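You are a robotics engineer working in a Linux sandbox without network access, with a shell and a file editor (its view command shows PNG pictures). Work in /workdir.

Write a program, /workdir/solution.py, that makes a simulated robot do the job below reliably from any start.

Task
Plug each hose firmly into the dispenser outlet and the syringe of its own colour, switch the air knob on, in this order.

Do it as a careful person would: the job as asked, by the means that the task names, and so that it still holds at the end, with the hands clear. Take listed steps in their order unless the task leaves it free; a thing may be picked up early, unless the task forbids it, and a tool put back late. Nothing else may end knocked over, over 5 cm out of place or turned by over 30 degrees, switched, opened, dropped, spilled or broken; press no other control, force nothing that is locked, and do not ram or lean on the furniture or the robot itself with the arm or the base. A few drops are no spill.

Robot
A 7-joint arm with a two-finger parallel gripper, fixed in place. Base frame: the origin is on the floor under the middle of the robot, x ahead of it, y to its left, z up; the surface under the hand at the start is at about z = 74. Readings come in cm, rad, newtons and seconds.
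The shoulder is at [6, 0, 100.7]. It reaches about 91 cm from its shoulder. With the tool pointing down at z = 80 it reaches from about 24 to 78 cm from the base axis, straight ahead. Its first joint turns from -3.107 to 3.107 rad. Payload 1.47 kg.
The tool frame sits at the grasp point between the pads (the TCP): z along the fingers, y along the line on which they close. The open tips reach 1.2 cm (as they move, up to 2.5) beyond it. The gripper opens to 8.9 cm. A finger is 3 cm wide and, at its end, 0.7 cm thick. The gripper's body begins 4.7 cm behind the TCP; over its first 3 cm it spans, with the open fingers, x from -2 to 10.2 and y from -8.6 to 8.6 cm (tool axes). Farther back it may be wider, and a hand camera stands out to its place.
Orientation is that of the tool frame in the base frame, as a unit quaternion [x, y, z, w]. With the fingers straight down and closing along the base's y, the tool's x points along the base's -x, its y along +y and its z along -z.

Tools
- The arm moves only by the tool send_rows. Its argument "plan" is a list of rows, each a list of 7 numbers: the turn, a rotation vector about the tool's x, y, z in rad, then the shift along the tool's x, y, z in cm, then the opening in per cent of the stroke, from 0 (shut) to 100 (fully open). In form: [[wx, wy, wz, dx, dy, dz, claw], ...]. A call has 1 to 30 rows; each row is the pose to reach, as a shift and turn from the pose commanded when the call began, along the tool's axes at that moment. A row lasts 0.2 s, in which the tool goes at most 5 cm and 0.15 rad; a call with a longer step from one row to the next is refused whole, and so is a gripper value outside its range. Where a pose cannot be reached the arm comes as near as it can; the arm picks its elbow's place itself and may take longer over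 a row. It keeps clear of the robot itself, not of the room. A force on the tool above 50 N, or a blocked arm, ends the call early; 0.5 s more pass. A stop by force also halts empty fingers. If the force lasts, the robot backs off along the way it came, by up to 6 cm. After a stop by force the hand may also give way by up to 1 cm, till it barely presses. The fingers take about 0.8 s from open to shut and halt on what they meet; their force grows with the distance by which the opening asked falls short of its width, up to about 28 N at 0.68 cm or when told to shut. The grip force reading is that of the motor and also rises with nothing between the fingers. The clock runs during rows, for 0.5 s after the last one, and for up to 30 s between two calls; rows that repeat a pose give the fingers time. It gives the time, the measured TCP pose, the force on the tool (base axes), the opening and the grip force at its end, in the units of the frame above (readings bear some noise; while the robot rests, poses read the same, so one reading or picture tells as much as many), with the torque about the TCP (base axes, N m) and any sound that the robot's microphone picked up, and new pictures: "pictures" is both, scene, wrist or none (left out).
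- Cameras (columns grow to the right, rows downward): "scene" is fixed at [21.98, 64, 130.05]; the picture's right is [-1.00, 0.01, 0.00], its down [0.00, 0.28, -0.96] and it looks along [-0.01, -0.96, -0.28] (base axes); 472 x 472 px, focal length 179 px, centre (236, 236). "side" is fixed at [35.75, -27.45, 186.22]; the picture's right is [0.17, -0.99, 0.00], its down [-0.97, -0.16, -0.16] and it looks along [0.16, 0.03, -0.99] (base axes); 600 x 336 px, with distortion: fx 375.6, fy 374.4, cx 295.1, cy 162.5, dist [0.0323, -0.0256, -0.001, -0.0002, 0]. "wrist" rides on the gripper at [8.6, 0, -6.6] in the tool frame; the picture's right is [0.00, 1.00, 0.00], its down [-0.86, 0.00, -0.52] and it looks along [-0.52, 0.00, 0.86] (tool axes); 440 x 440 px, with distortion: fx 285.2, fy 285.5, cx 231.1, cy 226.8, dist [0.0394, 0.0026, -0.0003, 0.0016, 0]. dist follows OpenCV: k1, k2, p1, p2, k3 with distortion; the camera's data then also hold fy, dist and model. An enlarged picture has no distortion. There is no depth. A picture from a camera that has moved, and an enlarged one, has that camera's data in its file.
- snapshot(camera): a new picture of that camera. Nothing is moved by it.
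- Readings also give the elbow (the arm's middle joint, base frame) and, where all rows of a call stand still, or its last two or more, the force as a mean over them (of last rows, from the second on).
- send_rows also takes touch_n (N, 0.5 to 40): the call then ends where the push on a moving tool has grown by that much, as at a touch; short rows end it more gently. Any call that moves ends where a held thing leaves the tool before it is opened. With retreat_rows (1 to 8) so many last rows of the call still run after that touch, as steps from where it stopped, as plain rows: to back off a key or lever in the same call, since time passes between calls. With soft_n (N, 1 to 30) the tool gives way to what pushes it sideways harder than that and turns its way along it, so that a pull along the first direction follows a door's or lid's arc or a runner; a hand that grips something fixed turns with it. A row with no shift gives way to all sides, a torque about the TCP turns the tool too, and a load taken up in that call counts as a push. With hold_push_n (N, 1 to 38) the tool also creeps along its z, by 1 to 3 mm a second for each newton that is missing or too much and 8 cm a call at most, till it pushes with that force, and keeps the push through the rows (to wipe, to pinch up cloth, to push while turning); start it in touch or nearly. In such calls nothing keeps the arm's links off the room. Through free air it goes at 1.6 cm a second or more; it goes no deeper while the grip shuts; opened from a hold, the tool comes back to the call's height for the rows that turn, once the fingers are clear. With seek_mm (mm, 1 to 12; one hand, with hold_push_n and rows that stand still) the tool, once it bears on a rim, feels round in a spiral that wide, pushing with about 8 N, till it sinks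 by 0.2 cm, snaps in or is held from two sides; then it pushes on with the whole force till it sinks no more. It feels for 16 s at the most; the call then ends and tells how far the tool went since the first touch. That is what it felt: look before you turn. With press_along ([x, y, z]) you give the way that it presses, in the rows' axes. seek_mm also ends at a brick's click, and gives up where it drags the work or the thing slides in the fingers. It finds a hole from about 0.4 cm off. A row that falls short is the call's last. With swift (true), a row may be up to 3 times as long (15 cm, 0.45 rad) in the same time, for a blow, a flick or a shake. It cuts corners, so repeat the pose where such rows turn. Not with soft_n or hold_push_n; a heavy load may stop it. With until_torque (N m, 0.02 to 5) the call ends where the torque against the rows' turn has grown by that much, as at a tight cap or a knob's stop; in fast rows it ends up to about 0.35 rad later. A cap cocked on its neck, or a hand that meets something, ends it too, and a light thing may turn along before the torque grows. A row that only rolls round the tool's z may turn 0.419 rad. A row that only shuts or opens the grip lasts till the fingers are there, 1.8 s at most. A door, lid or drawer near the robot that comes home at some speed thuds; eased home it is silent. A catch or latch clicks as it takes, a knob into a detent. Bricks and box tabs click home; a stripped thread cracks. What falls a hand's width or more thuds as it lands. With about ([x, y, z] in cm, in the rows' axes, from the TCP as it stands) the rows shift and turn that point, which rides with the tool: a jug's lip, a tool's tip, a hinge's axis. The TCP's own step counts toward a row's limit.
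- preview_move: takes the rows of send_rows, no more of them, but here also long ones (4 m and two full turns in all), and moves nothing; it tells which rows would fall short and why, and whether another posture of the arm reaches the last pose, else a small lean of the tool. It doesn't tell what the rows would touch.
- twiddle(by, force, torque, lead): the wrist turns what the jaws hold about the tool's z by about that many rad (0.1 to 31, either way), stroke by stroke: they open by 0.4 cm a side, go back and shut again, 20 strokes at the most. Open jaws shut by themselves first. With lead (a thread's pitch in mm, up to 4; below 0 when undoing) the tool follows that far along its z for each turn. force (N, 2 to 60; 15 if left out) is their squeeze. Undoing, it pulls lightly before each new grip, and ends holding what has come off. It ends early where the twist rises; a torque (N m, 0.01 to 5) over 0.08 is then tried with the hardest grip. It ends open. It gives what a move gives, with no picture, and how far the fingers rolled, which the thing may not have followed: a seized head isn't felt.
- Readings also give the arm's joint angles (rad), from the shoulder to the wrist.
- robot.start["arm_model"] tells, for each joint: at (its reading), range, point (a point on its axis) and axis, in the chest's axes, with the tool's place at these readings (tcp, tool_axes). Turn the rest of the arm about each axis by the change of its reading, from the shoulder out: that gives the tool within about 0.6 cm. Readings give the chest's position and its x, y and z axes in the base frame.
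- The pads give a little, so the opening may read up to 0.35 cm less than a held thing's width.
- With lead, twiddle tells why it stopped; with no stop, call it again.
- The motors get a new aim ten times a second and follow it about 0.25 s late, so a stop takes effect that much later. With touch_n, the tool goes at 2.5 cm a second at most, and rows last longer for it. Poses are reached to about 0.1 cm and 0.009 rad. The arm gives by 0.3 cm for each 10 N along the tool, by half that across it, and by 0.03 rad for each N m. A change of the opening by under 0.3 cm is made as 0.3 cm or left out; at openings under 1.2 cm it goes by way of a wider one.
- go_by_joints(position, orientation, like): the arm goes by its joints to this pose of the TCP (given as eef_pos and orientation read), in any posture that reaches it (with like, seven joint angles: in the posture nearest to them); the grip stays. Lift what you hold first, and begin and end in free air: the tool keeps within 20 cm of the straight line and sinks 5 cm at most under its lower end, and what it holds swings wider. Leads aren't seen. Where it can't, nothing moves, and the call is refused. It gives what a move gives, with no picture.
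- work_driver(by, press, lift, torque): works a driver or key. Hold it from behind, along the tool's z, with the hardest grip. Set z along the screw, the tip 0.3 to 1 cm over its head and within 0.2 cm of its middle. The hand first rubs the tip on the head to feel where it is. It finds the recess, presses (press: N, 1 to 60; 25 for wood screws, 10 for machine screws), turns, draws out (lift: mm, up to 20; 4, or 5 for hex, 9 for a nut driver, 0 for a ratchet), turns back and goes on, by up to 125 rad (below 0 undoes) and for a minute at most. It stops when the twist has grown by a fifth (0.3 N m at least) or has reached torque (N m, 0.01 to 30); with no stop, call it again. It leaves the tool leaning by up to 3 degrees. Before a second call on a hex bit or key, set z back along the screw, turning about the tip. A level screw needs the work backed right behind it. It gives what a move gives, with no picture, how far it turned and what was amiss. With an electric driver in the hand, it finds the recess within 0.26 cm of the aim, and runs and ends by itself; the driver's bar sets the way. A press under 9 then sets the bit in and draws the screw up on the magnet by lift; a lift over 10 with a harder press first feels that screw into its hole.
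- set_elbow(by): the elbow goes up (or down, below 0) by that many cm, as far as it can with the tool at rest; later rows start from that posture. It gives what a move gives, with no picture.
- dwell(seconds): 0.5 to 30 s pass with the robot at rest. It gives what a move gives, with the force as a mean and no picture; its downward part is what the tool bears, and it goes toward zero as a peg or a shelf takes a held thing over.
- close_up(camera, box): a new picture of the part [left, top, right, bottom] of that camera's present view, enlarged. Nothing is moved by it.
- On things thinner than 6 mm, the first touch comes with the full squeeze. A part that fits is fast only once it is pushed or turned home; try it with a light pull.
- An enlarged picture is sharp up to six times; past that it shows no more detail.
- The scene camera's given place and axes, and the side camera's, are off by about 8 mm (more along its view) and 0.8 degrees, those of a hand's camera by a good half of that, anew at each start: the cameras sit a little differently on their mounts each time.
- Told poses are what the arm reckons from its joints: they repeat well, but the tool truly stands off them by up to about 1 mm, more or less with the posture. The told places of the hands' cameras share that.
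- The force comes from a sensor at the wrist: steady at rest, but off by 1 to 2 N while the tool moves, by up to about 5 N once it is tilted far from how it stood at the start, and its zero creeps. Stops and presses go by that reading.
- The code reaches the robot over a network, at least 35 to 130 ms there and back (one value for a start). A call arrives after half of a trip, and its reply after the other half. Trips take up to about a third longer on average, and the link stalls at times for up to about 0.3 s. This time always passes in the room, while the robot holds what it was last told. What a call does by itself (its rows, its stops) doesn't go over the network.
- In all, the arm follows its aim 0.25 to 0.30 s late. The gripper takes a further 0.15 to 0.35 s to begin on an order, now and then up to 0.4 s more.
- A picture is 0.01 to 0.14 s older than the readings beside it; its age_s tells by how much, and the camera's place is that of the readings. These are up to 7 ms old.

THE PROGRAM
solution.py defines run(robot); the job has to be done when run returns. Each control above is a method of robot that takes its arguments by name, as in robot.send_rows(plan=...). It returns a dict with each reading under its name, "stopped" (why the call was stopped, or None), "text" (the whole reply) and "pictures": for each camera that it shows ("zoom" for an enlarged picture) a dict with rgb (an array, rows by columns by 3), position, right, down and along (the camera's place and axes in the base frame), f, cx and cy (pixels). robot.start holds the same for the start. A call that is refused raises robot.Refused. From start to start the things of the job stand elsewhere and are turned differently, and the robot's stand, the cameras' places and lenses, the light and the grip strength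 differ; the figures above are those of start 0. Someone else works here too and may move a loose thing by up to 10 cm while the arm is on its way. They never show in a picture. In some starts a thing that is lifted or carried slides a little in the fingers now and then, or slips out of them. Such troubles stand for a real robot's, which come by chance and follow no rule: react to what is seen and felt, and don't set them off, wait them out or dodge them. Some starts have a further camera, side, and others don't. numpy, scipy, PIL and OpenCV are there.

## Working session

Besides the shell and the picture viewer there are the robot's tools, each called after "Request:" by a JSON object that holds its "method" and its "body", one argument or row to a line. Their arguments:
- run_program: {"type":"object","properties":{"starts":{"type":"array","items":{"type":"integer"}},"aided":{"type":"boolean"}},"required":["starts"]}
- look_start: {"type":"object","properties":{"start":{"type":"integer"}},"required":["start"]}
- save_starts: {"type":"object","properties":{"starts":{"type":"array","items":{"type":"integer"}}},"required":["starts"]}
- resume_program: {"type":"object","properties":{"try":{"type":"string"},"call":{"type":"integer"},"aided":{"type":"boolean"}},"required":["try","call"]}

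Start 0 reads:
clock: 0.0
eef_pos: [38.1, 2.31, 111.73]
orientation: [-0.002, 1.0, -0.001, 0.001]
wrist_force: [0.0, 0.0, 0.0]
ft_torque: [0.0, 0.0, 0.0]
gripper_width: 8.88
grasp_force: 0.0
joint angles: [-1.457, -1.047, 0.756, 2.014, 0.688, 1.932, 2.407]
elbow: [6.89, 23.69, 118.71]
chest position: [0.0, 0.0, 100.7]
chest axes: [[1.0, 0.0004, 0.0], [-0.0004, 1.0, 0.0], [0.0, 0.0, 1.0]]
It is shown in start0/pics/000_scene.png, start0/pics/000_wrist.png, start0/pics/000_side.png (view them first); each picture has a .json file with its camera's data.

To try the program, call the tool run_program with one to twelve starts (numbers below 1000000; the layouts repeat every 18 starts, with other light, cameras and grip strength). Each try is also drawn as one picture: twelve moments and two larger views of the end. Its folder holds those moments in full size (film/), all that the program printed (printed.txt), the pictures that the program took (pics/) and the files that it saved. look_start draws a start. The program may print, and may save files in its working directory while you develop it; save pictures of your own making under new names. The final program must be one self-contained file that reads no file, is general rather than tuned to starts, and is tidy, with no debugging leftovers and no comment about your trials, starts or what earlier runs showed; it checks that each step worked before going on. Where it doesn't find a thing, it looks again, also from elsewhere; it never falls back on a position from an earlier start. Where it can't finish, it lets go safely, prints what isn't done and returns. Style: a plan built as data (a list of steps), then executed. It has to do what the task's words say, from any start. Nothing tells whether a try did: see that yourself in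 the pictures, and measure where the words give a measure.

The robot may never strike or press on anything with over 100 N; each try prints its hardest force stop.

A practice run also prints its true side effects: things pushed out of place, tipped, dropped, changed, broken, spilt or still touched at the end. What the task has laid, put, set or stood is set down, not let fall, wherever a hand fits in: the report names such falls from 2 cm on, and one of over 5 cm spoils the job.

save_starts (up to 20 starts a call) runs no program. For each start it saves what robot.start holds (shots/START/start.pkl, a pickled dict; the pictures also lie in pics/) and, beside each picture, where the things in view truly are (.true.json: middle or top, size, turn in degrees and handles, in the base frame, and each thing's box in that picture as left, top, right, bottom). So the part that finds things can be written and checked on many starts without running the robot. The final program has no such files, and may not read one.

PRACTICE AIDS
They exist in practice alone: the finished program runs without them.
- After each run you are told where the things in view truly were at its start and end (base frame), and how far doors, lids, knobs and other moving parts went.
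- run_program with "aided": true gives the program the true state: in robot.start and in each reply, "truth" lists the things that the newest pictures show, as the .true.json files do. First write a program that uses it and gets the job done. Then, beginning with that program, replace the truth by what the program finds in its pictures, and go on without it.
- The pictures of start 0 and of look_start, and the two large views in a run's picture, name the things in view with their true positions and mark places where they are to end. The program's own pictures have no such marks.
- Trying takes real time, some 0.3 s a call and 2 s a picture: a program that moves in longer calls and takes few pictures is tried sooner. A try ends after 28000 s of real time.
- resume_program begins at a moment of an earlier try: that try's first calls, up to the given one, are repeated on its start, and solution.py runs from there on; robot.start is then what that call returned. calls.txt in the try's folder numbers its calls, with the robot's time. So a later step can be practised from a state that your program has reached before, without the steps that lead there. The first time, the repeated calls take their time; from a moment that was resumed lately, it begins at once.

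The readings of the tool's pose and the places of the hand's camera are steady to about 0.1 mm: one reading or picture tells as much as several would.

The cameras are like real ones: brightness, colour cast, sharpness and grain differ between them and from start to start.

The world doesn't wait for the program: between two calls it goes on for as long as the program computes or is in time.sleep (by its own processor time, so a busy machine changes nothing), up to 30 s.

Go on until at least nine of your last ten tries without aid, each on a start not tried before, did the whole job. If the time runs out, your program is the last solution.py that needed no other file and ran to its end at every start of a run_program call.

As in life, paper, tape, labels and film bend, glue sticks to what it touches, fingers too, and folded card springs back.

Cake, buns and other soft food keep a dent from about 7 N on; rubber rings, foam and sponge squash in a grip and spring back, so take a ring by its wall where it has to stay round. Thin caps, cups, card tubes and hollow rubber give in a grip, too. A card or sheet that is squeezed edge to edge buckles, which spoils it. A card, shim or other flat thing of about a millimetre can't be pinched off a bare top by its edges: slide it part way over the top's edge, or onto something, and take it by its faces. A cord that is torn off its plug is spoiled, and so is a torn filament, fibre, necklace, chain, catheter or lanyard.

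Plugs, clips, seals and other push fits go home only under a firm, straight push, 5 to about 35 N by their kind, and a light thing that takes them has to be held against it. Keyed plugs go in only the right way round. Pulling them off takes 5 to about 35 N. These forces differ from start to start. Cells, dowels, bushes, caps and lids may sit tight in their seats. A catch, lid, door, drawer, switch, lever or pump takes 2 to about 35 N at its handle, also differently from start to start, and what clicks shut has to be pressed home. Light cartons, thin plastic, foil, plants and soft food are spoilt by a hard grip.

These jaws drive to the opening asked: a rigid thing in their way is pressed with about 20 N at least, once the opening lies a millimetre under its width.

```bash
cd /workdir; ls -laR . | head -50; cat start0/pics/*.json; nproc; free -g
```

```text
.:
total 16
drwxr-xr-x  4 agent agent 4096 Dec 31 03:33 .
drwxr-xr-x 22 root  root  4096 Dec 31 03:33 ..
drwxr-xr-x  2 agent agent 4096 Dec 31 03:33 pics
drwxr-xr-x  3 agent agent 4096 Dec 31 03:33 start0

./pics:
total 8
drwxr-xr-x 2 agent agent 4096 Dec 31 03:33 .
drwxr-xr-x 4 agent agent 4096 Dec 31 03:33 ..

./start0:
total 12
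drwxr-xr-x 3 agent agent 4096 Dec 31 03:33 .
drwxr-xr-x 4 agent agent 4096 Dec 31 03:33 ..
drwxr-xr-x 2 agent agent 4096 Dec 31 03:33 pics

./start0/pics:
total 920
drwxr-xr-x 2 agent agent   4096 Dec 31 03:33 .
drwxr-xr-x 3 agent agent   4096 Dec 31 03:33 ..
-rw-r--r-- 1 agent agent    195 Jan  1  1970 000_scene.json
-rw-r--r-- 1 agent agent 328323 Jan  1  1970 000_scene.png
-rw-r--r-- 1 agent agent    274 Jan  1  1970 000_side.json
-rw-r--r-- 1 agent agent 284755 Jan  1  1970 000_side.png
-rw-r--r-- 1 agent agent    271 Jan  1  1970 000_wrist.json
-rw-r--r-- 1 agent agent 299145 Jan  1  1970 000_wrist.png
{"position": [21.98, 64.0, 130.05], "right": [-0.9999, 0.0105, 0.0], "down": [0.0029, 0.2753, -0.9614], "along": [-0.0101, -0.9613, -0.2753], "f": 179.0, "cx": 236.0, "cy": 236.0, "age_s": 0.106}{"position": [35.75, -27.45, 186.22], "right": [0.1651, -0.9863, 0.0], "down": [-0.9734, -0.163, -0.1612], "along": [0.159, 0.0266, -0.9869], "f": 375.6, "cx": 295.1, "cy": 162.5, "fy": 374.4, "dist": [0.0323, -0.0256, -0.001, -0.0002, 0], "model": "radial", "age_s": 0.092}{"position": [29.44, 2.31, 118.38], "right": [-0.0025, 1.0, -0.0005], "down": [0.8557, 0.0023, 0.5176], "along": [0.5176, 0.0008, -0.8557], "f": 285.2, "cx": 231.1, "cy": 226.8, "fy": 285.5, "dist": [0.0394, 0.0026, -0.0003, 0.0016, 0], "model": "radial", "age_s": 0.029}2
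               total        used        free      shared  buff/cache   available
Mem:               3           0           3           0           0           3
Swap:              0           0           0
```

View /workdir/start0/pics/000_scene.png

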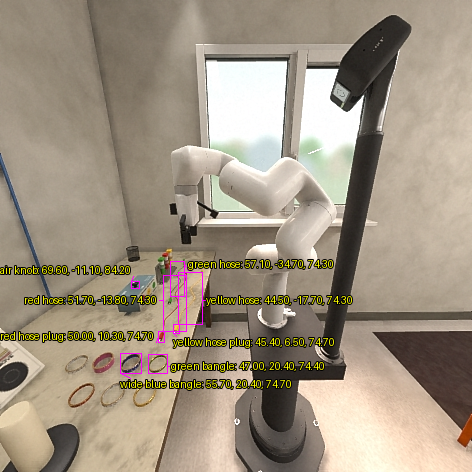

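View /workdir/start0/pics/000_wrist.png

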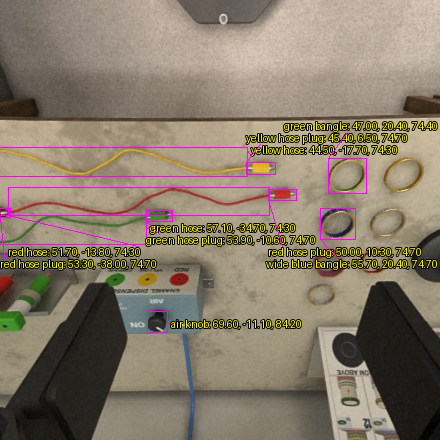

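View /workdir/start0/pics/000_side.png

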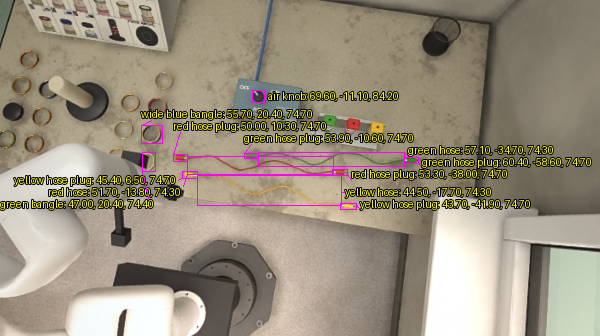

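Request:
{"method": "save_starts", "body": {
  "starts": [0,1,2,3,4,5,6,7,8,9,10,11,12,13,14,15,16,17]
}}

```text
shots/0: start.pkl, pics/000_scene.true.json, pics/000_wrist.true.json, pics/000_side.true.json
shots/1: start.pkl, pics/000_scene.true.json, pics/000_wrist.true.json, pics/000_side.true.json
shots/2: start.pkl, pics/000_scene.true.json, pics/000_wrist.true.json, pics/000_side.true.json
shots/3: start.pkl, pics/000_scene.true.json, pics/000_wrist.true.json, pics/000_side.true.json
shots/4: start.pkl, pics/000_scene.true.json, pics/000_wrist.true.json, pics/000_side.true.json
shots/5: start.pkl, pics/000_scene.true.json, pics/000_wrist.true.json, pics/000_side.true.json
shots/6: start.pkl, pics/000_scene.true.json, pics/000_wrist.true.json, pics/000_side.true.json
shots/7: start.pkl, pics/000_scene.true.json, pics/000_wrist.true.json, pics/000_side.true.json
shots/8: start.pkl, pics/000_scene.true.json, pics/000_wrist.true.json, pics/000_side.true.json
shots/9: start.pkl, pics/000_scene.true.json, pics/000_wrist.true.json, pics/000_side.true.json
shots/10: start.pkl, pics/000_scene.true.json, pics/000_wrist.true.json, pics/000_side.true.json
shots/11: start.pkl, pics/000_scene.true.json, pics/000_wrist.true.json, pics/000_side.true.json
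shots/12: start.pkl, pics/000_scene.true.json, pics/000_wrist.true.json, pics/000_side.true.json
shots/13: start.pkl, pics/000_scene.true.json, pics/000_wrist.true.json, pics/000_side.true.json
shots/14: start.pkl, pics/000_scene.true.json, pics/000_wrist.true.json, pics/000_side.true.json
shots/15: start.pkl, pics/000_scene.true.json, pics/000_wrist.true.json, pics/000_side.true.json
shots/16: start.pkl, pics/000_scene.true.json, pics/000_wrist.true.json, pics/000_side.true.json
shots/17: start.pkl, pics/000_scene.true.json, pics/000_wrist.true.json, pics/000_side.true.json
```

```bash
cd /workdir; ls shots shots/0 shots/0/pics; cat shots/0/pics/*true.json; python3 -c "import sys,cv2,numpy,scipy;print(sys.version,cv2.__version__,numpy.__version__,scipy.__version__)"; pip list 2>/dev/null
```

```text
shots:
0
1
10
11
12
13
14
15
16
17
2
3
4
5
6
7
8
9

shots/0:
pics
start.pkl

shots/0/pics:
000_scene.json
000_scene.png
000_scene.true.json
000_side.json
000_side.png
000_side.true.json
000_wrist.json
000_wrist.png
000_wrist.true.json
{"time_s": 0.0, "things": [{"name": "yellow hose", "centre": [44.5, -17.7, 74.3], "corners": [[45.3, 4.5, 74.7], [43.8, -39.9, 74.7], [43.8, -39.9, 74.7], [45.3, 4.5, 74.7]], "top_z": 74.8, "box": [178, 272, 202, 324]}, {"name": "yellow hose plug", "centre": [45.4, 6.5, 74.7], "size": [1.7, 1.5, 4.5], "yaw": -2.0, "tilt": 90, "foot_top_z": [73.6, 75.8], "box": [173, 324, 179, 333]}, {"name": "yellow hose plug", "centre": [43.7, -41.9, 74.7], "size": [1.7, 1.5, 4.5], "yaw": 178.0, "tilt": 90, "foot_top_z": [73.6, 75.8]}, {"name": "green hose", "centre": [57.1, -34.7, 74.3], "corners": [[54.2, -12.6, 74.7], [60.1, -56.6, 74.7], [60.1, -56.6, 74.7], [54.2, -12.6, 74.7]], "top_z": 74.8, "box": [170, 261, 184, 296]}, {"name": "green hose plug", "centre":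 [53.9, -10.6, 74.7], "size": [1.7, 1.5, 4.5], "yaw": 8.0, "tilt": 90, "foot_top_z": [73.6, 75.8]}, {"name": "green hose plug", "centre": [60.4, -58.6, 74.7], "size": [1.7, 1.5, 4.5], "yaw": -172.0, "tilt": 90, "foot_top_z": [73.6, 75.8]}, {"name": "red hose", "centre": [51.7, -13.8, 74.3], "corners": [[50.1, 8.3, 74.7], [53.2, -36.0, 74.7], [53.2, -36.0, 74.7], [50.1, 8.3, 74.7]], "top_z": 74.8, "box": [163, 275, 186, 331]}, {"name": "red hose plug", "centre": [50.0, 10.3, 74.7], "size": [1.7, 1.5, 4.5], "yaw": 4.0, "tilt": 90, "foot_top_z": [73.6, 75.8], "box": [158, 331, 164, 342]}, {"name": "red hose plug", "centre": [53.3, -38.0, 74.7], "size": [1.7, 1.5, 4.5], "yaw": -176.0, "tilt": 90, "foot_top_z": [73.6, 75.8]}, {"name": "air knob", "centre": [69.6, -11.1, 84.2], "handles": [[69.6, -11.1, 84.6]], "moves": "turns", "axis": [0.0, 0.0, -1.0], "pivot": [69.6, -11.1, 82.6], "now": 0.0, "shut_open": [0.0, 90.0], "box": [131, 281, 139, 288]}, {"name": "green bangle", "centre": [47.0, 20.4, 74.4], "size": [5.6, 5.6, 0.8], "yaw": 143.0, "tilt": 0, "foot_top_z": [74.0, 74.8], "box": [148, 354, 167, 373]}, {"name": "wide blue bangle", "centre": [55.7, 20.4, 74.7], "size": [5.6, 5.6, 1.4], "yaw": 124.0, "tilt": 0, "foot_top_z": [74.0, 75.4], "box": [120, 353, 141, 373]}]}{"time_s": 0.0, "things": [{"name": "yellow hose", "centre": [44.5, -17.7, 74.3], "corners": [[45.3, 4.5, 74.7], [43.8, -39.9, 74.7], [43.8, -39.9, 74.7], [45.3, 4.5, 74.7]], "top_z": 74.8, "box": [197, 175, 341, 205]}, {"name": "yellow hose plug", "centre": [45.4, 6.5, 74.7], "size": [1.7, 1.5, 4.5], "yaw": -2.0, "tilt": 90, "foot_top_z": [73.6, 75.8], "box": [182, 171, 197, 178]}, {"name": "yellow hose plug", "centre": [43.7, -41.9, 74.7], "size": [1.7, 1.5, 4.5], "yaw": 178.0, "tilt": 90, "foot_top_z": [73.6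, 75.8], "box": [340, 203, 356, 209]}, {"name": "green hose", "centre": [57.1, -34.7, 74.3], "corners": [[54.2, -12.6, 74.7], [60.1, -56.6, 74.7], [60.1, -56.6, 74.7], [54.2, -12.6, 74.7]], "top_z": 74.8, "box": [258, 152, 404, 166]}, {"name": "green hose plug", "centre": [53.9, -10.6, 74.7], "size": [1.7, 1.5, 4.5], "yaw": 8.0, "tilt": 90, "foot_top_z": [73.6, 75.8], "box": [244, 153, 258, 158]}, {"name": "green hose plug", "centre": [60.4, -58.6, 74.7], "size": [1.7, 1.5, 4.5], "yaw": -172.0, "tilt": 90, "foot_top_z": [73.6, 75.8], "box": [404, 157, 418, 163]}, {"name": "red hose", "centre": [51.7, -13.8, 74.3], "corners": [[50.1, 8.3, 74.7], [53.2, -36.0, 74.7], [53.2, -36.0, 74.7], [50.1, 8.3, 74.7]], "top_z": 74.8, "box": [187, 156, 333, 174]}, {"name": "red hose plug", "centre": [50.0, 10.3, 74.7], "size": [1.7, 1.5, 4.5], "yaw": 4.0, "tilt": 90, "foot_top_z": [73.6, 75.8], "box": [173, 154, 187, 161]}, {"name": "red hose plug", "centre": [53.3, -38.0, 74.7], "size": [1.7, 1.5, 4.5], "yaw": -176.0, "tilt": 90, "foot_top_z": [73.6, 75.8], "box": [332, 169, 347, 175]}, {"name": "air knob", "centre": [69.6, -11.1, 84.2], "handles": [[69.6, -11.1, 84.6]], "moves": "turns", "axis": [0.0, 0.0, -1.0], "pivot": [69.6, -11.1, 82.6], "now": 0.0, "shut_open": [0.0, 90.0], "box": [252, 90, 264, 102]}, {"name": "green bangle", "centre": [47.0, 20.4, 74.4], "size": [5.6, 5.6, 0.8], "yaw": 143.0, "tilt": 0, "foot_top_z": [74.0, 74.8], "box": [142, 152, 155, 171]}, {"name": "wide blue bangle", "centre": [55.7, 20.4, 74.7], "size": [5.6, 5.6, 1.4], "yaw": 124.0, "tilt": 0, "foot_top_z": [74.0, 75.4], "box": [141, 125, 162, 143]}]}{"time_s": 0.0, "things": [{"name": "yellow hose", "centre": [44.5, -17.7, 74.3], "corners": [[45.3, 4.5, 74.7], [43.8, -39.9, 74.7], [43.8, -39.9, 74.7],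 [45.3, 4.5, 74.7]], "top_z": 74.8, "box": [-2, 147, 247, 176]}, {"name": "yellow hose plug", "centre": [45.4, 6.5, 74.7], "size": [1.7, 1.5, 4.5], "yaw": -2.0, "tilt": 90, "foot_top_z": [73.6, 75.8], "box": [246, 162, 275, 174]}, {"name": "yellow hose plug", "centre": [43.7, -41.9, 74.7], "size": [1.7, 1.5, 4.5], "yaw": 178.0, "tilt": 90, "foot_top_z": [73.6, 75.8]}, {"name": "green hose", "centre": [57.1, -34.7, 74.3], "corners": [[54.2, -12.6, 74.7], [60.1, -56.6, 74.7], [60.1, -56.6, 74.7], [54.2, -12.6, 74.7]], "top_z": 74.8, "box": [-1, 215, 146, 244]}, {"name": "green hose plug", "centre": [53.9, -10.6, 74.7], "size": [1.7, 1.5, 4.5], "yaw": 8.0, "tilt": 90, "foot_top_z": [73.6, 75.8], "box": [146, 210, 172, 221]}, {"name": "green hose plug", "centre": [60.4, -58.6, 74.7], "size": [1.7, 1.5, 4.5], "yaw": -172.0, "tilt": 90, "foot_top_z": [73.6, 75.8]}, {"name": "red hose", "centre": [51.7, -13.8, 74.3], "corners": [[50.1, 8.3, 74.7], [53.2, -36.0, 74.7], [53.2, -36.0, 74.7], [50.1, 8.3, 74.7]], "top_z": 74.8, "box": [8, 187, 269, 215]}, {"name": "red hose plug", "centre": [50.0, 10.3, 74.7], "size": [1.7, 1.5, 4.5], "yaw": 4.0, "tilt": 90, "foot_top_z": [73.6, 75.8], "box": [268, 189, 296, 200]}, {"name": "red hose plug", "centre": [53.3, -38.0, 74.7], "size": [1.7, 1.5, 4.5], "yaw": -176.0, "tilt": 90, "foot_top_z": [73.6, 75.8], "box": [-1, 208, 10, 217]}, {"name": "air knob", "centre": [69.6, -11.1, 84.2], "handles": [[69.6, -11.1, 84.6]], "moves": "turns", "axis": [0.0, 0.0, -1.0], "pivot": [69.6, -11.1, 82.6], "now": 0.0, "shut_open": [0.0, 90.0], "box": [147, 311, 167, 332]}, {"name": "green bangle", "centre": [47.0, 20.4, 74.4], "size": [5.6, 5.6, 0.8], "yaw": 143.0, "tilt": 0, "foot_top_z": [74.0, 74.8], "box": [328, 158, 366, 193]}, {"name": "wide blue bangle",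 "centre": [55.7, 20.4, 74.7], "size": [5.6, 5.6, 1.4], "yaw": 124.0, "tilt": 0, "foot_top_z": [74.0, 75.4], "box": [320, 208, 355, 239]}]}3.13.15 (main, Aug  5 2026, 12:25:43) [GCC 15.3.0] 4.12.0 2.3.5 1.16.1
```

```bash
cd /workdir; cat > t1.py <<'E'
import pickle,json,numpy as np,cv2
for s in range(18):
    d=pickle.load(open(f'shots/{s}/start.pkl','rb'))
    if s==0:
        for k,v in d.items():
            if k!='pictures': print(k,v)
        print({k:(v if k!='rgb' else v.shape) for k,v in d['pictures']['wrist'].items()})
    print('---',s,d['eef_pos'],d['orientation'],list(d['pictures']),d.get('chest_position'))
    seen={}
    for c in d['pictures']:
        for t in json.load(open(f'shots/{s}/pics/000_{c}.true.json'))['things']:
            seen[(t['name'],tuple(t['centre']))]=t
    for t in seen.values():
        print('   ',t['name'],t['centre'],t.get('size',''),t.get('yaw',''),t.get('shut_open',''),t.get('axis',''))
E
python3 t1.py
```

```text
stopped None
text clock: 0.0
eef_pos: [38.1, 2.31, 111.73]
orientation: [-0.002, 1.0, -0.001, 0.001]
wrist_force: [0.0, 0.0, 0.0]
ft_torque: [0.0, 0.0, 0.0]
gripper_width: 8.88
grasp_force: 0.0
joint angles: [-1.457, -1.047, 0.756, 2.014, 0.688, 1.932, 2.407]
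elbow: [6.89, 23.69, 118.71]
chest position: [0.0, 0.0, 100.7]
chest axes: [[1.0, 0.0004, 0.0], [-0.0004, 1.0, 0.0], [0.0, 0.0, 1.0]]
clock 0.0
eef_pos [38.1, 2.31, 111.73]
orientation [-0.002, 1.0, -0.001, 0.001]
wrist_force [0.0, 0.0, 0.0]
ft_torque [0.0, 0.0, 0.0]
gripper_width 8.88
grasp_force 0.0
joint angles [-1.457, -1.047, 0.756, 2.014, 0.688, 1.932, 2.407]
elbow [6.89, 23.69, 118.71]
chest position [0.0, 0.0, 100.7]
chest axes [[1.0, 0.0004, 0.0], [-0.0004, 1.0, 0.0], [0.0, 0.0, 1.0]]
arm_model {'at': [-1.45665, -1.0472, 0.75608, 2.01394, 0.68853, 1.93208, 2.40733], 'range': [[-3.05433, 3.05433], [-2.02458, 2.05949], [-3.05433, 3.05433], [-0.05236, 3.15905], [-3.05433, 3.05433], [-1.65806, 3.10669], [-3.05433, 3.05433]], 'point': [[6.0, 0.0, 0.0], [6.0, 0.0, 0.0], [3.11, 25.21, 14.65], [6.91, 23.72, 17.96], [32.44, 7.4, 35.7], [32.44, 7.4, 35.7], [38.1, 2.31, 26.01]], 'axis': [[0.0, 0.0, 1.0], [0.9935, 0.1139, 0.0], [-0.0986, 0.8604, 0.5], [0.6837, 0.4237, -0.5942], [0.6955, -0.6249, 0.3547], [0.6684, 0.7438, -0.0002], [0.0009, -0.001, -1.0]], 'slides': [False, False, False, False, False, False, False], 'tcp': [38.12, 2.3, 11.03], 'tool_axes': [[-1.0, -0.0023, -0.0009], [-0.0023, 1.0, -0.001], [0.0009, -0.001, -1.0]]}
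{'position': array([ 29.44,   2.31, 118.38]), 'right': array([-2.5e-03,  1.0e+00, -5.0e-04]), 'down': array([0.8557, 0.0023, 0.5176]), 'along': array([ 5.176e-01,  8.000e-04, -8.557e-01]), 'f': 285.2, 'cx': 231.1, 'cy': 226.8, 'fy': 285.5, 'dist': array([ 0.0394,  0.0026, -0.0003,  0.0016,  0.    ]), 'model': 'radial', 'age_s': 0.029, 'rgb': (440, 440, 3)}
--- 0 [38.1, 2.31, 111.73] [-0.002, 1.0, -0.001, 0.001] ['scene', 'wrist', 'side'] None
    yellow hose [44.5, -17.7, 74.3]    
    yellow hose plug [45.4, 6.5, 74.7] [1.7, 1.5, 4.5] -2.0  
    yellow hose plug [43.7, -41.9, 74.7] [1.7, 1.5, 4.5] 178.0  
    green hose [57.1, -34.7, 74.3]    
    green hose plug [53.9, -10.6, 74.7] [1.7, 1.5, 4.5] 8.0  
    green hose plug [60.4, -58.6, 74.7] [1.7, 1.5, 4.5] -172.0  
    red hose [51.7, -13.8, 74.3]    
    red hose plug [50.0, 10.3, 74.7] [1.7, 1.5, 4.5] 4.0  
    red hose plug [53.3, -38.0, 74.7] [1.7, 1.5, 4.5] -176.0  
    air knob [69.6, -11.1, 84.2]   [0.0, 90.0] [0.0, 0.0, -1.0]
    green bangle [47.0, 20.4, 74.4] [5.6, 5.6, 0.8] 143.0  
    wide blue bangle [55.7, 20.4, 74.7] [5.6, 5.6, 1.4] 124.0  
--- 1 [15.82, 44.42, 114.74] [0.0, 1.0, 0.0, 0.0] ['scene', 'wrist', 'side'] None
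    yellow hose [32.6, 34.3, 74.3]    
    yellow hose plug [15.9, 51.9, 74.7] [1.7, 1.5, 4.5] 44.0  
    yellow hose plug [49.3, 16.8, 74.7] [1.7, 1.5, 4.5] -136.0  
    green hose [34.9, 26.3, 74.3]    
    green hose plug [18.2, 43.9, 74.7] [1.7, 1.5, 4.5] 43.0  
    green hose plug [51.5, 8.8, 74.7] [1.7, 1.5, 4.5] -137.0  
    red hose [47.2, 34.7, 74.6]    
    red hose plug [30.3, 52.3, 74.7] [1.7, 1.5, 4.5] 50.0  
    red hose plug [67.2, 20.9, 74.7] [1.7, 1.5, 4.5] -130.0  
    air knob [39.4, 52.0, 84.2]   [0.0, 90.0] [0.0, 0.0, -1.0]
--- 2 [39.08, 2.73, 115.59] [0.001, 1.0, 0.0, 0.001] ['scene', 'wrist', 'side'] None
    yellow hose [36.8, 18.2, 74.3]    
    yellow hose plug [18.4, 33.9, 74.7] [1.7, 1.5, 4.5] 50.0  
    yellow hose plug [55.2, 2.5, 74.7] [1.7, 1.5, 4.5] -130.0  
    green hose [50.4, 21.4, 74.4]    
    green hose plug [37.7, 41.8, 74.7] [1.7, 1.5, 4.5] 31.0  
    green hose plug [63.4, 1.1, 74.7] [1.7, 1.5, 4.5] -151.0  
    red hose [39.7, 26.6, 74.4]    
    red hose plug [20.2, 39.4, 74.7] [1.7, 1.5, 4.5] 56.0  
    red hose plug [59.5, 14.4, 74.7] [1.7, 1.5, 4.5] -117.0  
    air knob [46.5, 44.9, 84.2]   [0.0, 90.0] [0.0, 0.0, -1.0]
--- 3 [35.85, -29.27, 110.75] [-0.001, 1.0, 0.0, -0.001] ['scene', 'wrist', 'side'] None
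    yellow hose [44.1, -32.9, 74.3]    
    yellow hose plug [41.5, -8.9, 74.7] [1.7, 1.5, 4.5] 6.0  
    yellow hose plug [46.8, -57.0, 74.7] [1.7, 1.5, 4.5] -174.0  
    green hose [50.7, -18.9, 74.3]    
    green hose plug [54.5, 5.0, 74.7] [1.7, 1.5, 4.5] -10.0  
    green hose plug [46.4, -42.7, 74.7] [1.7, 1.5, 4.5] 165.0  
    red hose [56.5, -29.7, 74.3]    
    red hose plug [57.7, -5.6, 74.7] [1.7, 1.5, 4.5] -3.0  
    red hose plug [55.3, -54.0, 74.7] [1.7, 1.5, 4.5] 177.0  
    air knob [69.6, -11.1, 84.2]   [0.0, 90.0] [0.0, 0.0, -1.0]
--- 4 [39.75, 8.37, 110.58] [0.0, 1.0, -0.001, 0.0] ['scene', 'wrist', 'side'] None
    yellow hose [41.4, 20.2, 74.3]    
    yellow hose plug [21.9, 34.6, 74.7] [1.7, 1.5, 4.5] 54.0  
    yellow hose plug [60.9, 5.9, 74.7] [1.7, 1.5, 4.5] -126.0  
    green hose [58.1, 14.2, 74.4]    
    green hose plug [38.4, 28.1, 74.7] [1.7, 1.5, 4.5] 49.0  
    green hose plug [78.2, 0.9, 74.7] [1.7, 1.5, 4.5] -126.0  
    red hose [54.5, 16.4, 74.4]    
    red hose plug [39.1, 34.4, 74.7] [1.7, 1.5, 4.5] 43.0  
    red hose plug [70.8, -1.2, 74.7] [1.7, 1.5, 4.5] -138.0  
    air knob [50.0, 41.4, 84.2]   [0.0, 90.0] [0.0, 0.0, -1.0]
--- 5 [32.68, 32.83, 112.73] [0.0, 1.0, 0.0, 0.0] ['scene', 'wrist', 'side'] None
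    yellow hose [55.0, 7.3, 74.3]    
    yellow hose plug [36.8, 23.2, 74.7] [1.7, 1.5, 4.5] 52.0  
    yellow hose plug [74.9, -6.8, 74.7] [1.7, 1.5, 4.5] -128.0  
    green hose [62.3, 9.8, 74.4]    
    green hose plug [42.3, 23.7, 74.7] [1.7, 1.5, 4.5] 49.0  
    green hose plug [82.5, -3.6, 74.7] [1.7, 1.5, 4.5] -124.0  
    red hose [47.9, 25.4, 74.3]    
    red hose plug [34.2, 45.1, 74.7] [1.7, 1.5, 4.5] 33.0  
    red hose plug [60.8, 5.6, 74.7] [1.7, 1.5, 4.5] -142.0  
    air knob [53.5, 37.8, 84.2]   [0.0, 90.0] [0.0, 0.0, -1.0]
    wide blue bangle [21.4, 50.3, 74.7] [5.6, 5.6, 1.4] 169.0  
    wide pink bangle [27.6, 56.4, 75.0] [5.6, 5.6, 2.0] 152.0  
--- 6 [39.09, -2.22, 112.54] [0.0, 1.0, 0.0, 0.0] ['scene', 'wrist', 'side'] None
    yellow hose [57.6, 11.4, 74.4]    
    yellow hose plug [38.5, 26.0, 74.8] [1.7, 1.5, 4.5] 49.0  
    yellow hose plug [76.8, -3.1, 74.7] [1.7, 1.5, 4.5] -128.0  
    green hose [50.5, 19.5, 74.4]    
    green hose plug [32.9, 35.7, 74.7] [1.7, 1.5, 4.5] 47.0  
    green hose plug [68.5, 4.0, 74.7] [1.7, 1.5, 4.5] -125.0  
    red hose [62.7, 21.6, 74.3]    
    red hose plug [43.9, 36.7, 74.7] [1.7, 1.5, 4.5] 54.0  
    red hose plug [83.2, 8.3, 74.7] [1.7, 1.5, 4.5] -126.0  
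    air knob [53.5, 44.9, 84.2]   [0.0, 90.0] [0.0, 0.0, -1.0]
--- 7 [-7.92, 38.35, 119.13] [0.001, 1.0, 0.0, 0.0] ['scene', 'wrist', 'side'] None
    yellow hose [24.3, 40.9, 74.3]    
    yellow hose plug [0.1, 41.2, 74.7] [1.7, 1.5, 4.5] 89.0  
    yellow hose plug [48.5, 40.7, 74.7] [1.7, 1.5, 4.5] -91.0  
    green hose [36.0, 56.2, 74.3]    
    green hose plug [11.7, 55.5, 74.7] [1.7, 1.5, 4.5] 95.0  
    green hose plug [59.9, 60.1, 74.7] [1.7, 1.5, 4.5] -85.0  
    red hose [29.3, 60.1, 74.8]    
    red hose plug [4.2, 57.3, 74.7] [1.7, 1.5, 4.5] 100.0  
    red hose plug [51.9, 65.8, 74.7] [1.7, 1.5, 4.5] -79.0  
    air knob [11.1, 64.6, 84.2]   [0.0, 90.0] [0.0, 0.0, -1.0]
--- 8 [40.12, -17.85, 112.31] [0.0, 1.0, 0.0, 0.0] ['scene', 'wrist', 'side'] None
    yellow hose [56.6, 10.7, 74.3]    
    yellow hose plug [44.8, 31.7, 74.7] [1.7, 1.5, 4.5] 33.0  
    yellow hose plug [70.9, -9.1, 74.7] [1.7, 1.5, 4.5] -147.0  
    green hose [47.3, 12.1, 74.3]    
    green hose plug [30.4, 29.4, 74.7] [1.7, 1.5, 4.5] 44.0  
    green hose plug [64.3, -5.1, 74.7] [1.7, 1.5, 4.5] -136.0  
    red hose [47.2, 24.1, 74.3]    
    red hose plug [31.3, 42.4, 74.7] [1.7, 1.5, 4.5] 41.0  
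    red hose plug [63.1, 5.9, 74.7] [1.7, 1.5, 4.5] -139.0  
    air knob [53.5, 37.8, 84.2]   [0.0, 90.0] [0.0, 0.0, -1.0]
--- 9 [39.88, 23.48, 119.64] [0.0, 1.0, 0.0, 0.0] ['scene', 'wrist', 'side'] None
    yellow hose [38.5, 25.7, 74.4]    
    yellow hose plug [22.2, 43.6, 74.7] [1.7, 1.5, 4.5] 40.0  
    yellow hose plug [55.3, 8.4, 74.7] [1.7, 1.5, 4.5] -135.0  
    green hose [47.8, 20.2, 74.4]    
    green hose plug [31.7, 38.0, 74.7] [1.7, 1.5, 4.5] 43.0  
    green hose plug [63.9, 2.2, 74.7] [1.7, 1.5, 4.5] -141.0  
    red hose [54.9, 29.0, 74.3]    
    red hose plug [42.2, 49.6, 74.7] [1.7, 1.5, 4.5] 32.0  
    red hose plug [67.6, 8.4, 74.7] [1.7, 1.5, 4.5] -148.0  
    air knob [53.5, 44.9, 84.2]   [0.0, 90.0] [0.0, 0.0, -1.0]
--- 10 [32.89, -19.23, 114.56] [0.0, 1.0, -0.001, 0.0] ['scene', 'wrist', 'side'] None
    yellow hose [28.4, -13.4, 74.3]    
    yellow hose plug [28.1, 10.8, 74.8] [1.7, 1.5, 4.5] -9.0  
    yellow hose plug [29.9, -37.6, 74.7] [1.7, 1.5, 4.5] -178.0  
    green hose [31.1, 1.2, 74.3]    
    green hose plug [28.6, 25.3, 74.7] [1.7, 1.5, 4.5] 2.0  
    green hose plug [34.0, -22.7, 74.7] [1.7, 1.5, 4.5] -174.0  
    red hose [36.6, -0.1, 74.3]    
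    red hose plug [33.9, 23.9, 74.7] [1.7, 1.5, 4.5] 6.0  
    red hose plug [39.2, -24.2, 74.7] [1.7, 1.5, 4.5] -174.0  
    air knob [54.6, 8.9, 84.2]   [0.0, 90.0] [0.0, 0.0, -1.0]
--- 11 [37.4, 9.68, 110.9] [0.0, 1.0, 0.0, 0.0] ['scene', 'wrist', 'side'] None
    yellow hose [29.5, 18.3, 74.3]    
    yellow hose plug [11.5, 34.5, 74.7] [1.7, 1.5, 4.5] 48.0  
    yellow hose plug [47.6, 2.1, 74.7] [1.7, 1.5, 4.5] -132.0  
    green hose [44.7, 19.7, 74.3]    
    green hose plug [30.8, 39.5, 74.7] [1.7, 1.5, 4.5] 35.0  
    green hose plug [58.7, -0.1, 74.7] [1.7, 1.5, 4.5] -145.0  
    red hose [43.2, 22.8, 74.4]    
    red hose plug [25.4, 39.1, 74.7] [1.7, 1.5, 4.5] 49.0  
    red hose plug [61.5, 6.8, 74.7] [1.7, 1.5, 4.5] -133.0  
    air knob [42.9, 41.4, 84.2]   [0.0, 90.0] [0.0, 0.0, -1.0]
--- 12 [28.15, 36.73, 119.32] [-0.001, 1.0, 0.0, -0.001] ['scene', 'wrist', 'side'] None
    yellow hose [32.2, 25.5, 74.3]    
    yellow hose plug [14.8, 42.4, 74.7] [1.7, 1.5, 4.5] 46.0  
    yellow hose plug [49.6, 8.7, 74.7] [1.7, 1.5, 4.5] -134.0  
    green hose [33.6, 36.5, 74.3]    
    green hose plug [15.1, 52.1, 74.7] [1.7, 1.5, 4.5] 50.0  
    green hose plug [52.0, 20.6, 74.7] [1.7, 1.5, 4.5] -133.0  
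    red hose [43.2, 35.3, 74.3]    
    red hose plug [28.8, 54.8, 74.7] [1.7, 1.5, 4.5] 37.0  
    red hose plug [58.3, 16.1, 74.7] [1.7, 1.5, 4.5] -144.0  
    air knob [39.4, 52.0, 84.2]   [0.0, 90.0] [0.0, 0.0, -1.0]
--- 13 [41.05, -5.18, 120.18] [0.001, 1.0, -0.001, 0.0] ['scene', 'wrist', 'side'] None
    yellow hose [49.8, 14.4, 74.4]    
    yellow hose plug [29.0, 26.5, 74.7] [1.7, 1.5, 4.5] 59.0  
    yellow hose plug [70.5, 2.0, 74.7] [1.7, 1.5, 4.5] -125.0  
    green hose [38.1, 29.6, 74.5]    
    green hose plug [24.8, 49.5, 74.7] [1.7, 1.5, 4.5] 35.0  
    green hose plug [52.0, 9.8, 74.7] [1.7, 1.5, 4.5] -149.0  
    red hose [46.3, 20.5, 74.3]    
    red hose plug [31.8, 39.9, 74.7] [1.7, 1.5, 4.5] 37.0  
    red hose plug [60.6, 1.0, 74.7] [1.7, 1.5, 4.5] -144.0  
    air knob [46.5, 44.9, 84.2]   [0.0, 90.0] [0.0, 0.0, -1.0]
--- 14 [41.72, 7.2, 114.56] [0.0, 1.0, 0.0, 0.0] ['scene', 'wrist', 'side'] None
    yellow hose [36.3, 14.2, 74.4]    
    yellow hose plug [19.0, 30.9, 74.7] [1.7, 1.5, 4.5] 49.0  
    yellow hose plug [53.3, -3.0, 74.7] [1.7, 1.5, 4.5] -135.0  
    green hose [31.9, 20.9, 74.3]    
    green hose plug [13.1, 35.8, 74.7] [1.7, 1.5, 4.5] 51.0  
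    green hose plug [50.8, 6.0, 74.7] [1.7, 1.5, 4.5] -131.0  
    red hose [47.6, 13.5, 74.3]    
    red hose plug [34.8, 34.0, 74.7] [1.7, 1.5, 4.5] 32.0  
    red hose plug [60.5, -7.0, 74.7] [1.7, 1.5, 4.5] -148.0  
    air knob [46.5, 37.8, 84.2]   [0.0, 90.0] [0.0, 0.0, -1.0]
--- 15 [42.65, 9.6, 113.77] [0.0, 1.0, 0.0, -0.001] ['scene', 'wrist', 'side'] None
    yellow hose [31.6, 15.8, 74.3]    
    yellow hose plug [14.4, 32.8, 74.7] [1.7, 1.5, 4.5] 45.0  
    yellow hose plug [48.8, -1.2, 74.7] [1.7, 1.5, 4.5] -135.0  
    green hose [42.0, 24.5, 74.4]    
    green hose plug [30.9, 45.4, 74.7] [1.7, 1.5, 4.5] 35.0  
    green hose plug [53.8, 4.1, 74.7] [1.7, 1.5, 4.5] -144.0  
    red hose [48.2, 20.8, 74.3]    
    red hose plug [29.9, 36.0, 74.7] [1.7, 1.5, 4.5] 48.0  
    red hose plug [67.0, 6.1, 74.7] [1.7, 1.5, 4.5] -131.0  
    air knob [39.4, 44.9, 84.2]   [0.0, 90.0] [0.0, 0.0, -1.0]
--- 16 [38.89, 4.67, 117.5] [0.0, 1.0, 0.0, 0.0] ['scene', 'wrist', 'side'] None
    yellow hose [48.0, 7.9, 74.3]    
    yellow hose plug [32.0, 26.0, 74.7] [1.7, 1.5, 4.5] 42.0  
    yellow hose plug [64.1, -10.2, 74.7] [1.7, 1.5, 4.5] -138.0  
    green hose [56.3, 8.7, 74.3]    
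    green hose plug [41.1, 27.5, 74.7] [1.7, 1.5, 4.5] 42.0  
    green hose plug [73.3, -8.8, 74.7] [1.7, 1.5, 4.5] -138.0  
    red hose [45.2, 22.3, 74.3]    
    red hose plug [27.3, 38.5, 74.7] [1.7, 1.5, 4.5] 48.0  
    red hose plug [63.1, 6.0, 74.7] [1.7, 1.5, 4.5] -132.0  
    air knob [53.5, 37.8, 84.2]   [0.0, 90.0] [0.0, 0.0, -1.0]
--- 17 [35.27, 17.65, 110.59] [-0.001, 1.0, 0.0, 0.0] ['scene', 'wrist', 'side'] None
    yellow hose [28.6, 29.3, 74.3]    
    yellow hose plug [13.6, 48.3, 74.7] [1.7, 1.5, 4.5] 38.0  
    yellow hose plug [43.6, 10.2, 74.7] [1.7, 1.5, 4.5] -142.0  
    green hose [48.7, 30.5, 74.5]    
    green hose plug [31.7, 47.7, 74.7] [1.7, 1.5, 4.5] 48.0  
    green hose plug [67.7, 15.3, 74.7] [1.7, 1.5, 4.5] -132.0  
    red hose [42.6, 32.2, 74.3]    
    red hose plug [24.4, 48.2, 74.7] [1.7, 1.5, 4.5] 49.0  
    red hose plug [60.8, 16.2, 74.7] [1.7, 1.5, 4.5] -131.0  
    air knob [42.9, 48.4, 84.2]   [0.0, 90.0] [0.0, 0.0, -1.0]
```

```bash
cd /workdir; mkdir -p v; cat > t2.py <<'E'
import pickle,json,numpy as np,cv2
for cam,n,cols in (('wrist',9,3),('side',9,3),('scene',9,3)):
  for k in range(2):
    ims=[]
    for s in range(k*9,k*9+9):
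        d=pickle.load(open(f'shots/{s}/start.pkl','rb'))
        im=d['pictures'][cam]['rgb'][:,:,::-1].copy()
        cv2.putText(im,str(s),(5,20),0,0.7,(0,0,255),2)
        ims.append(im)
    cv2.imwrite(f'v/{cam}{k}.png',np.vstack([np.hstack(ims[i:i+3]) for i in (0,3,6)]))
E
python3 t2.py
```

```text
(no output)
```

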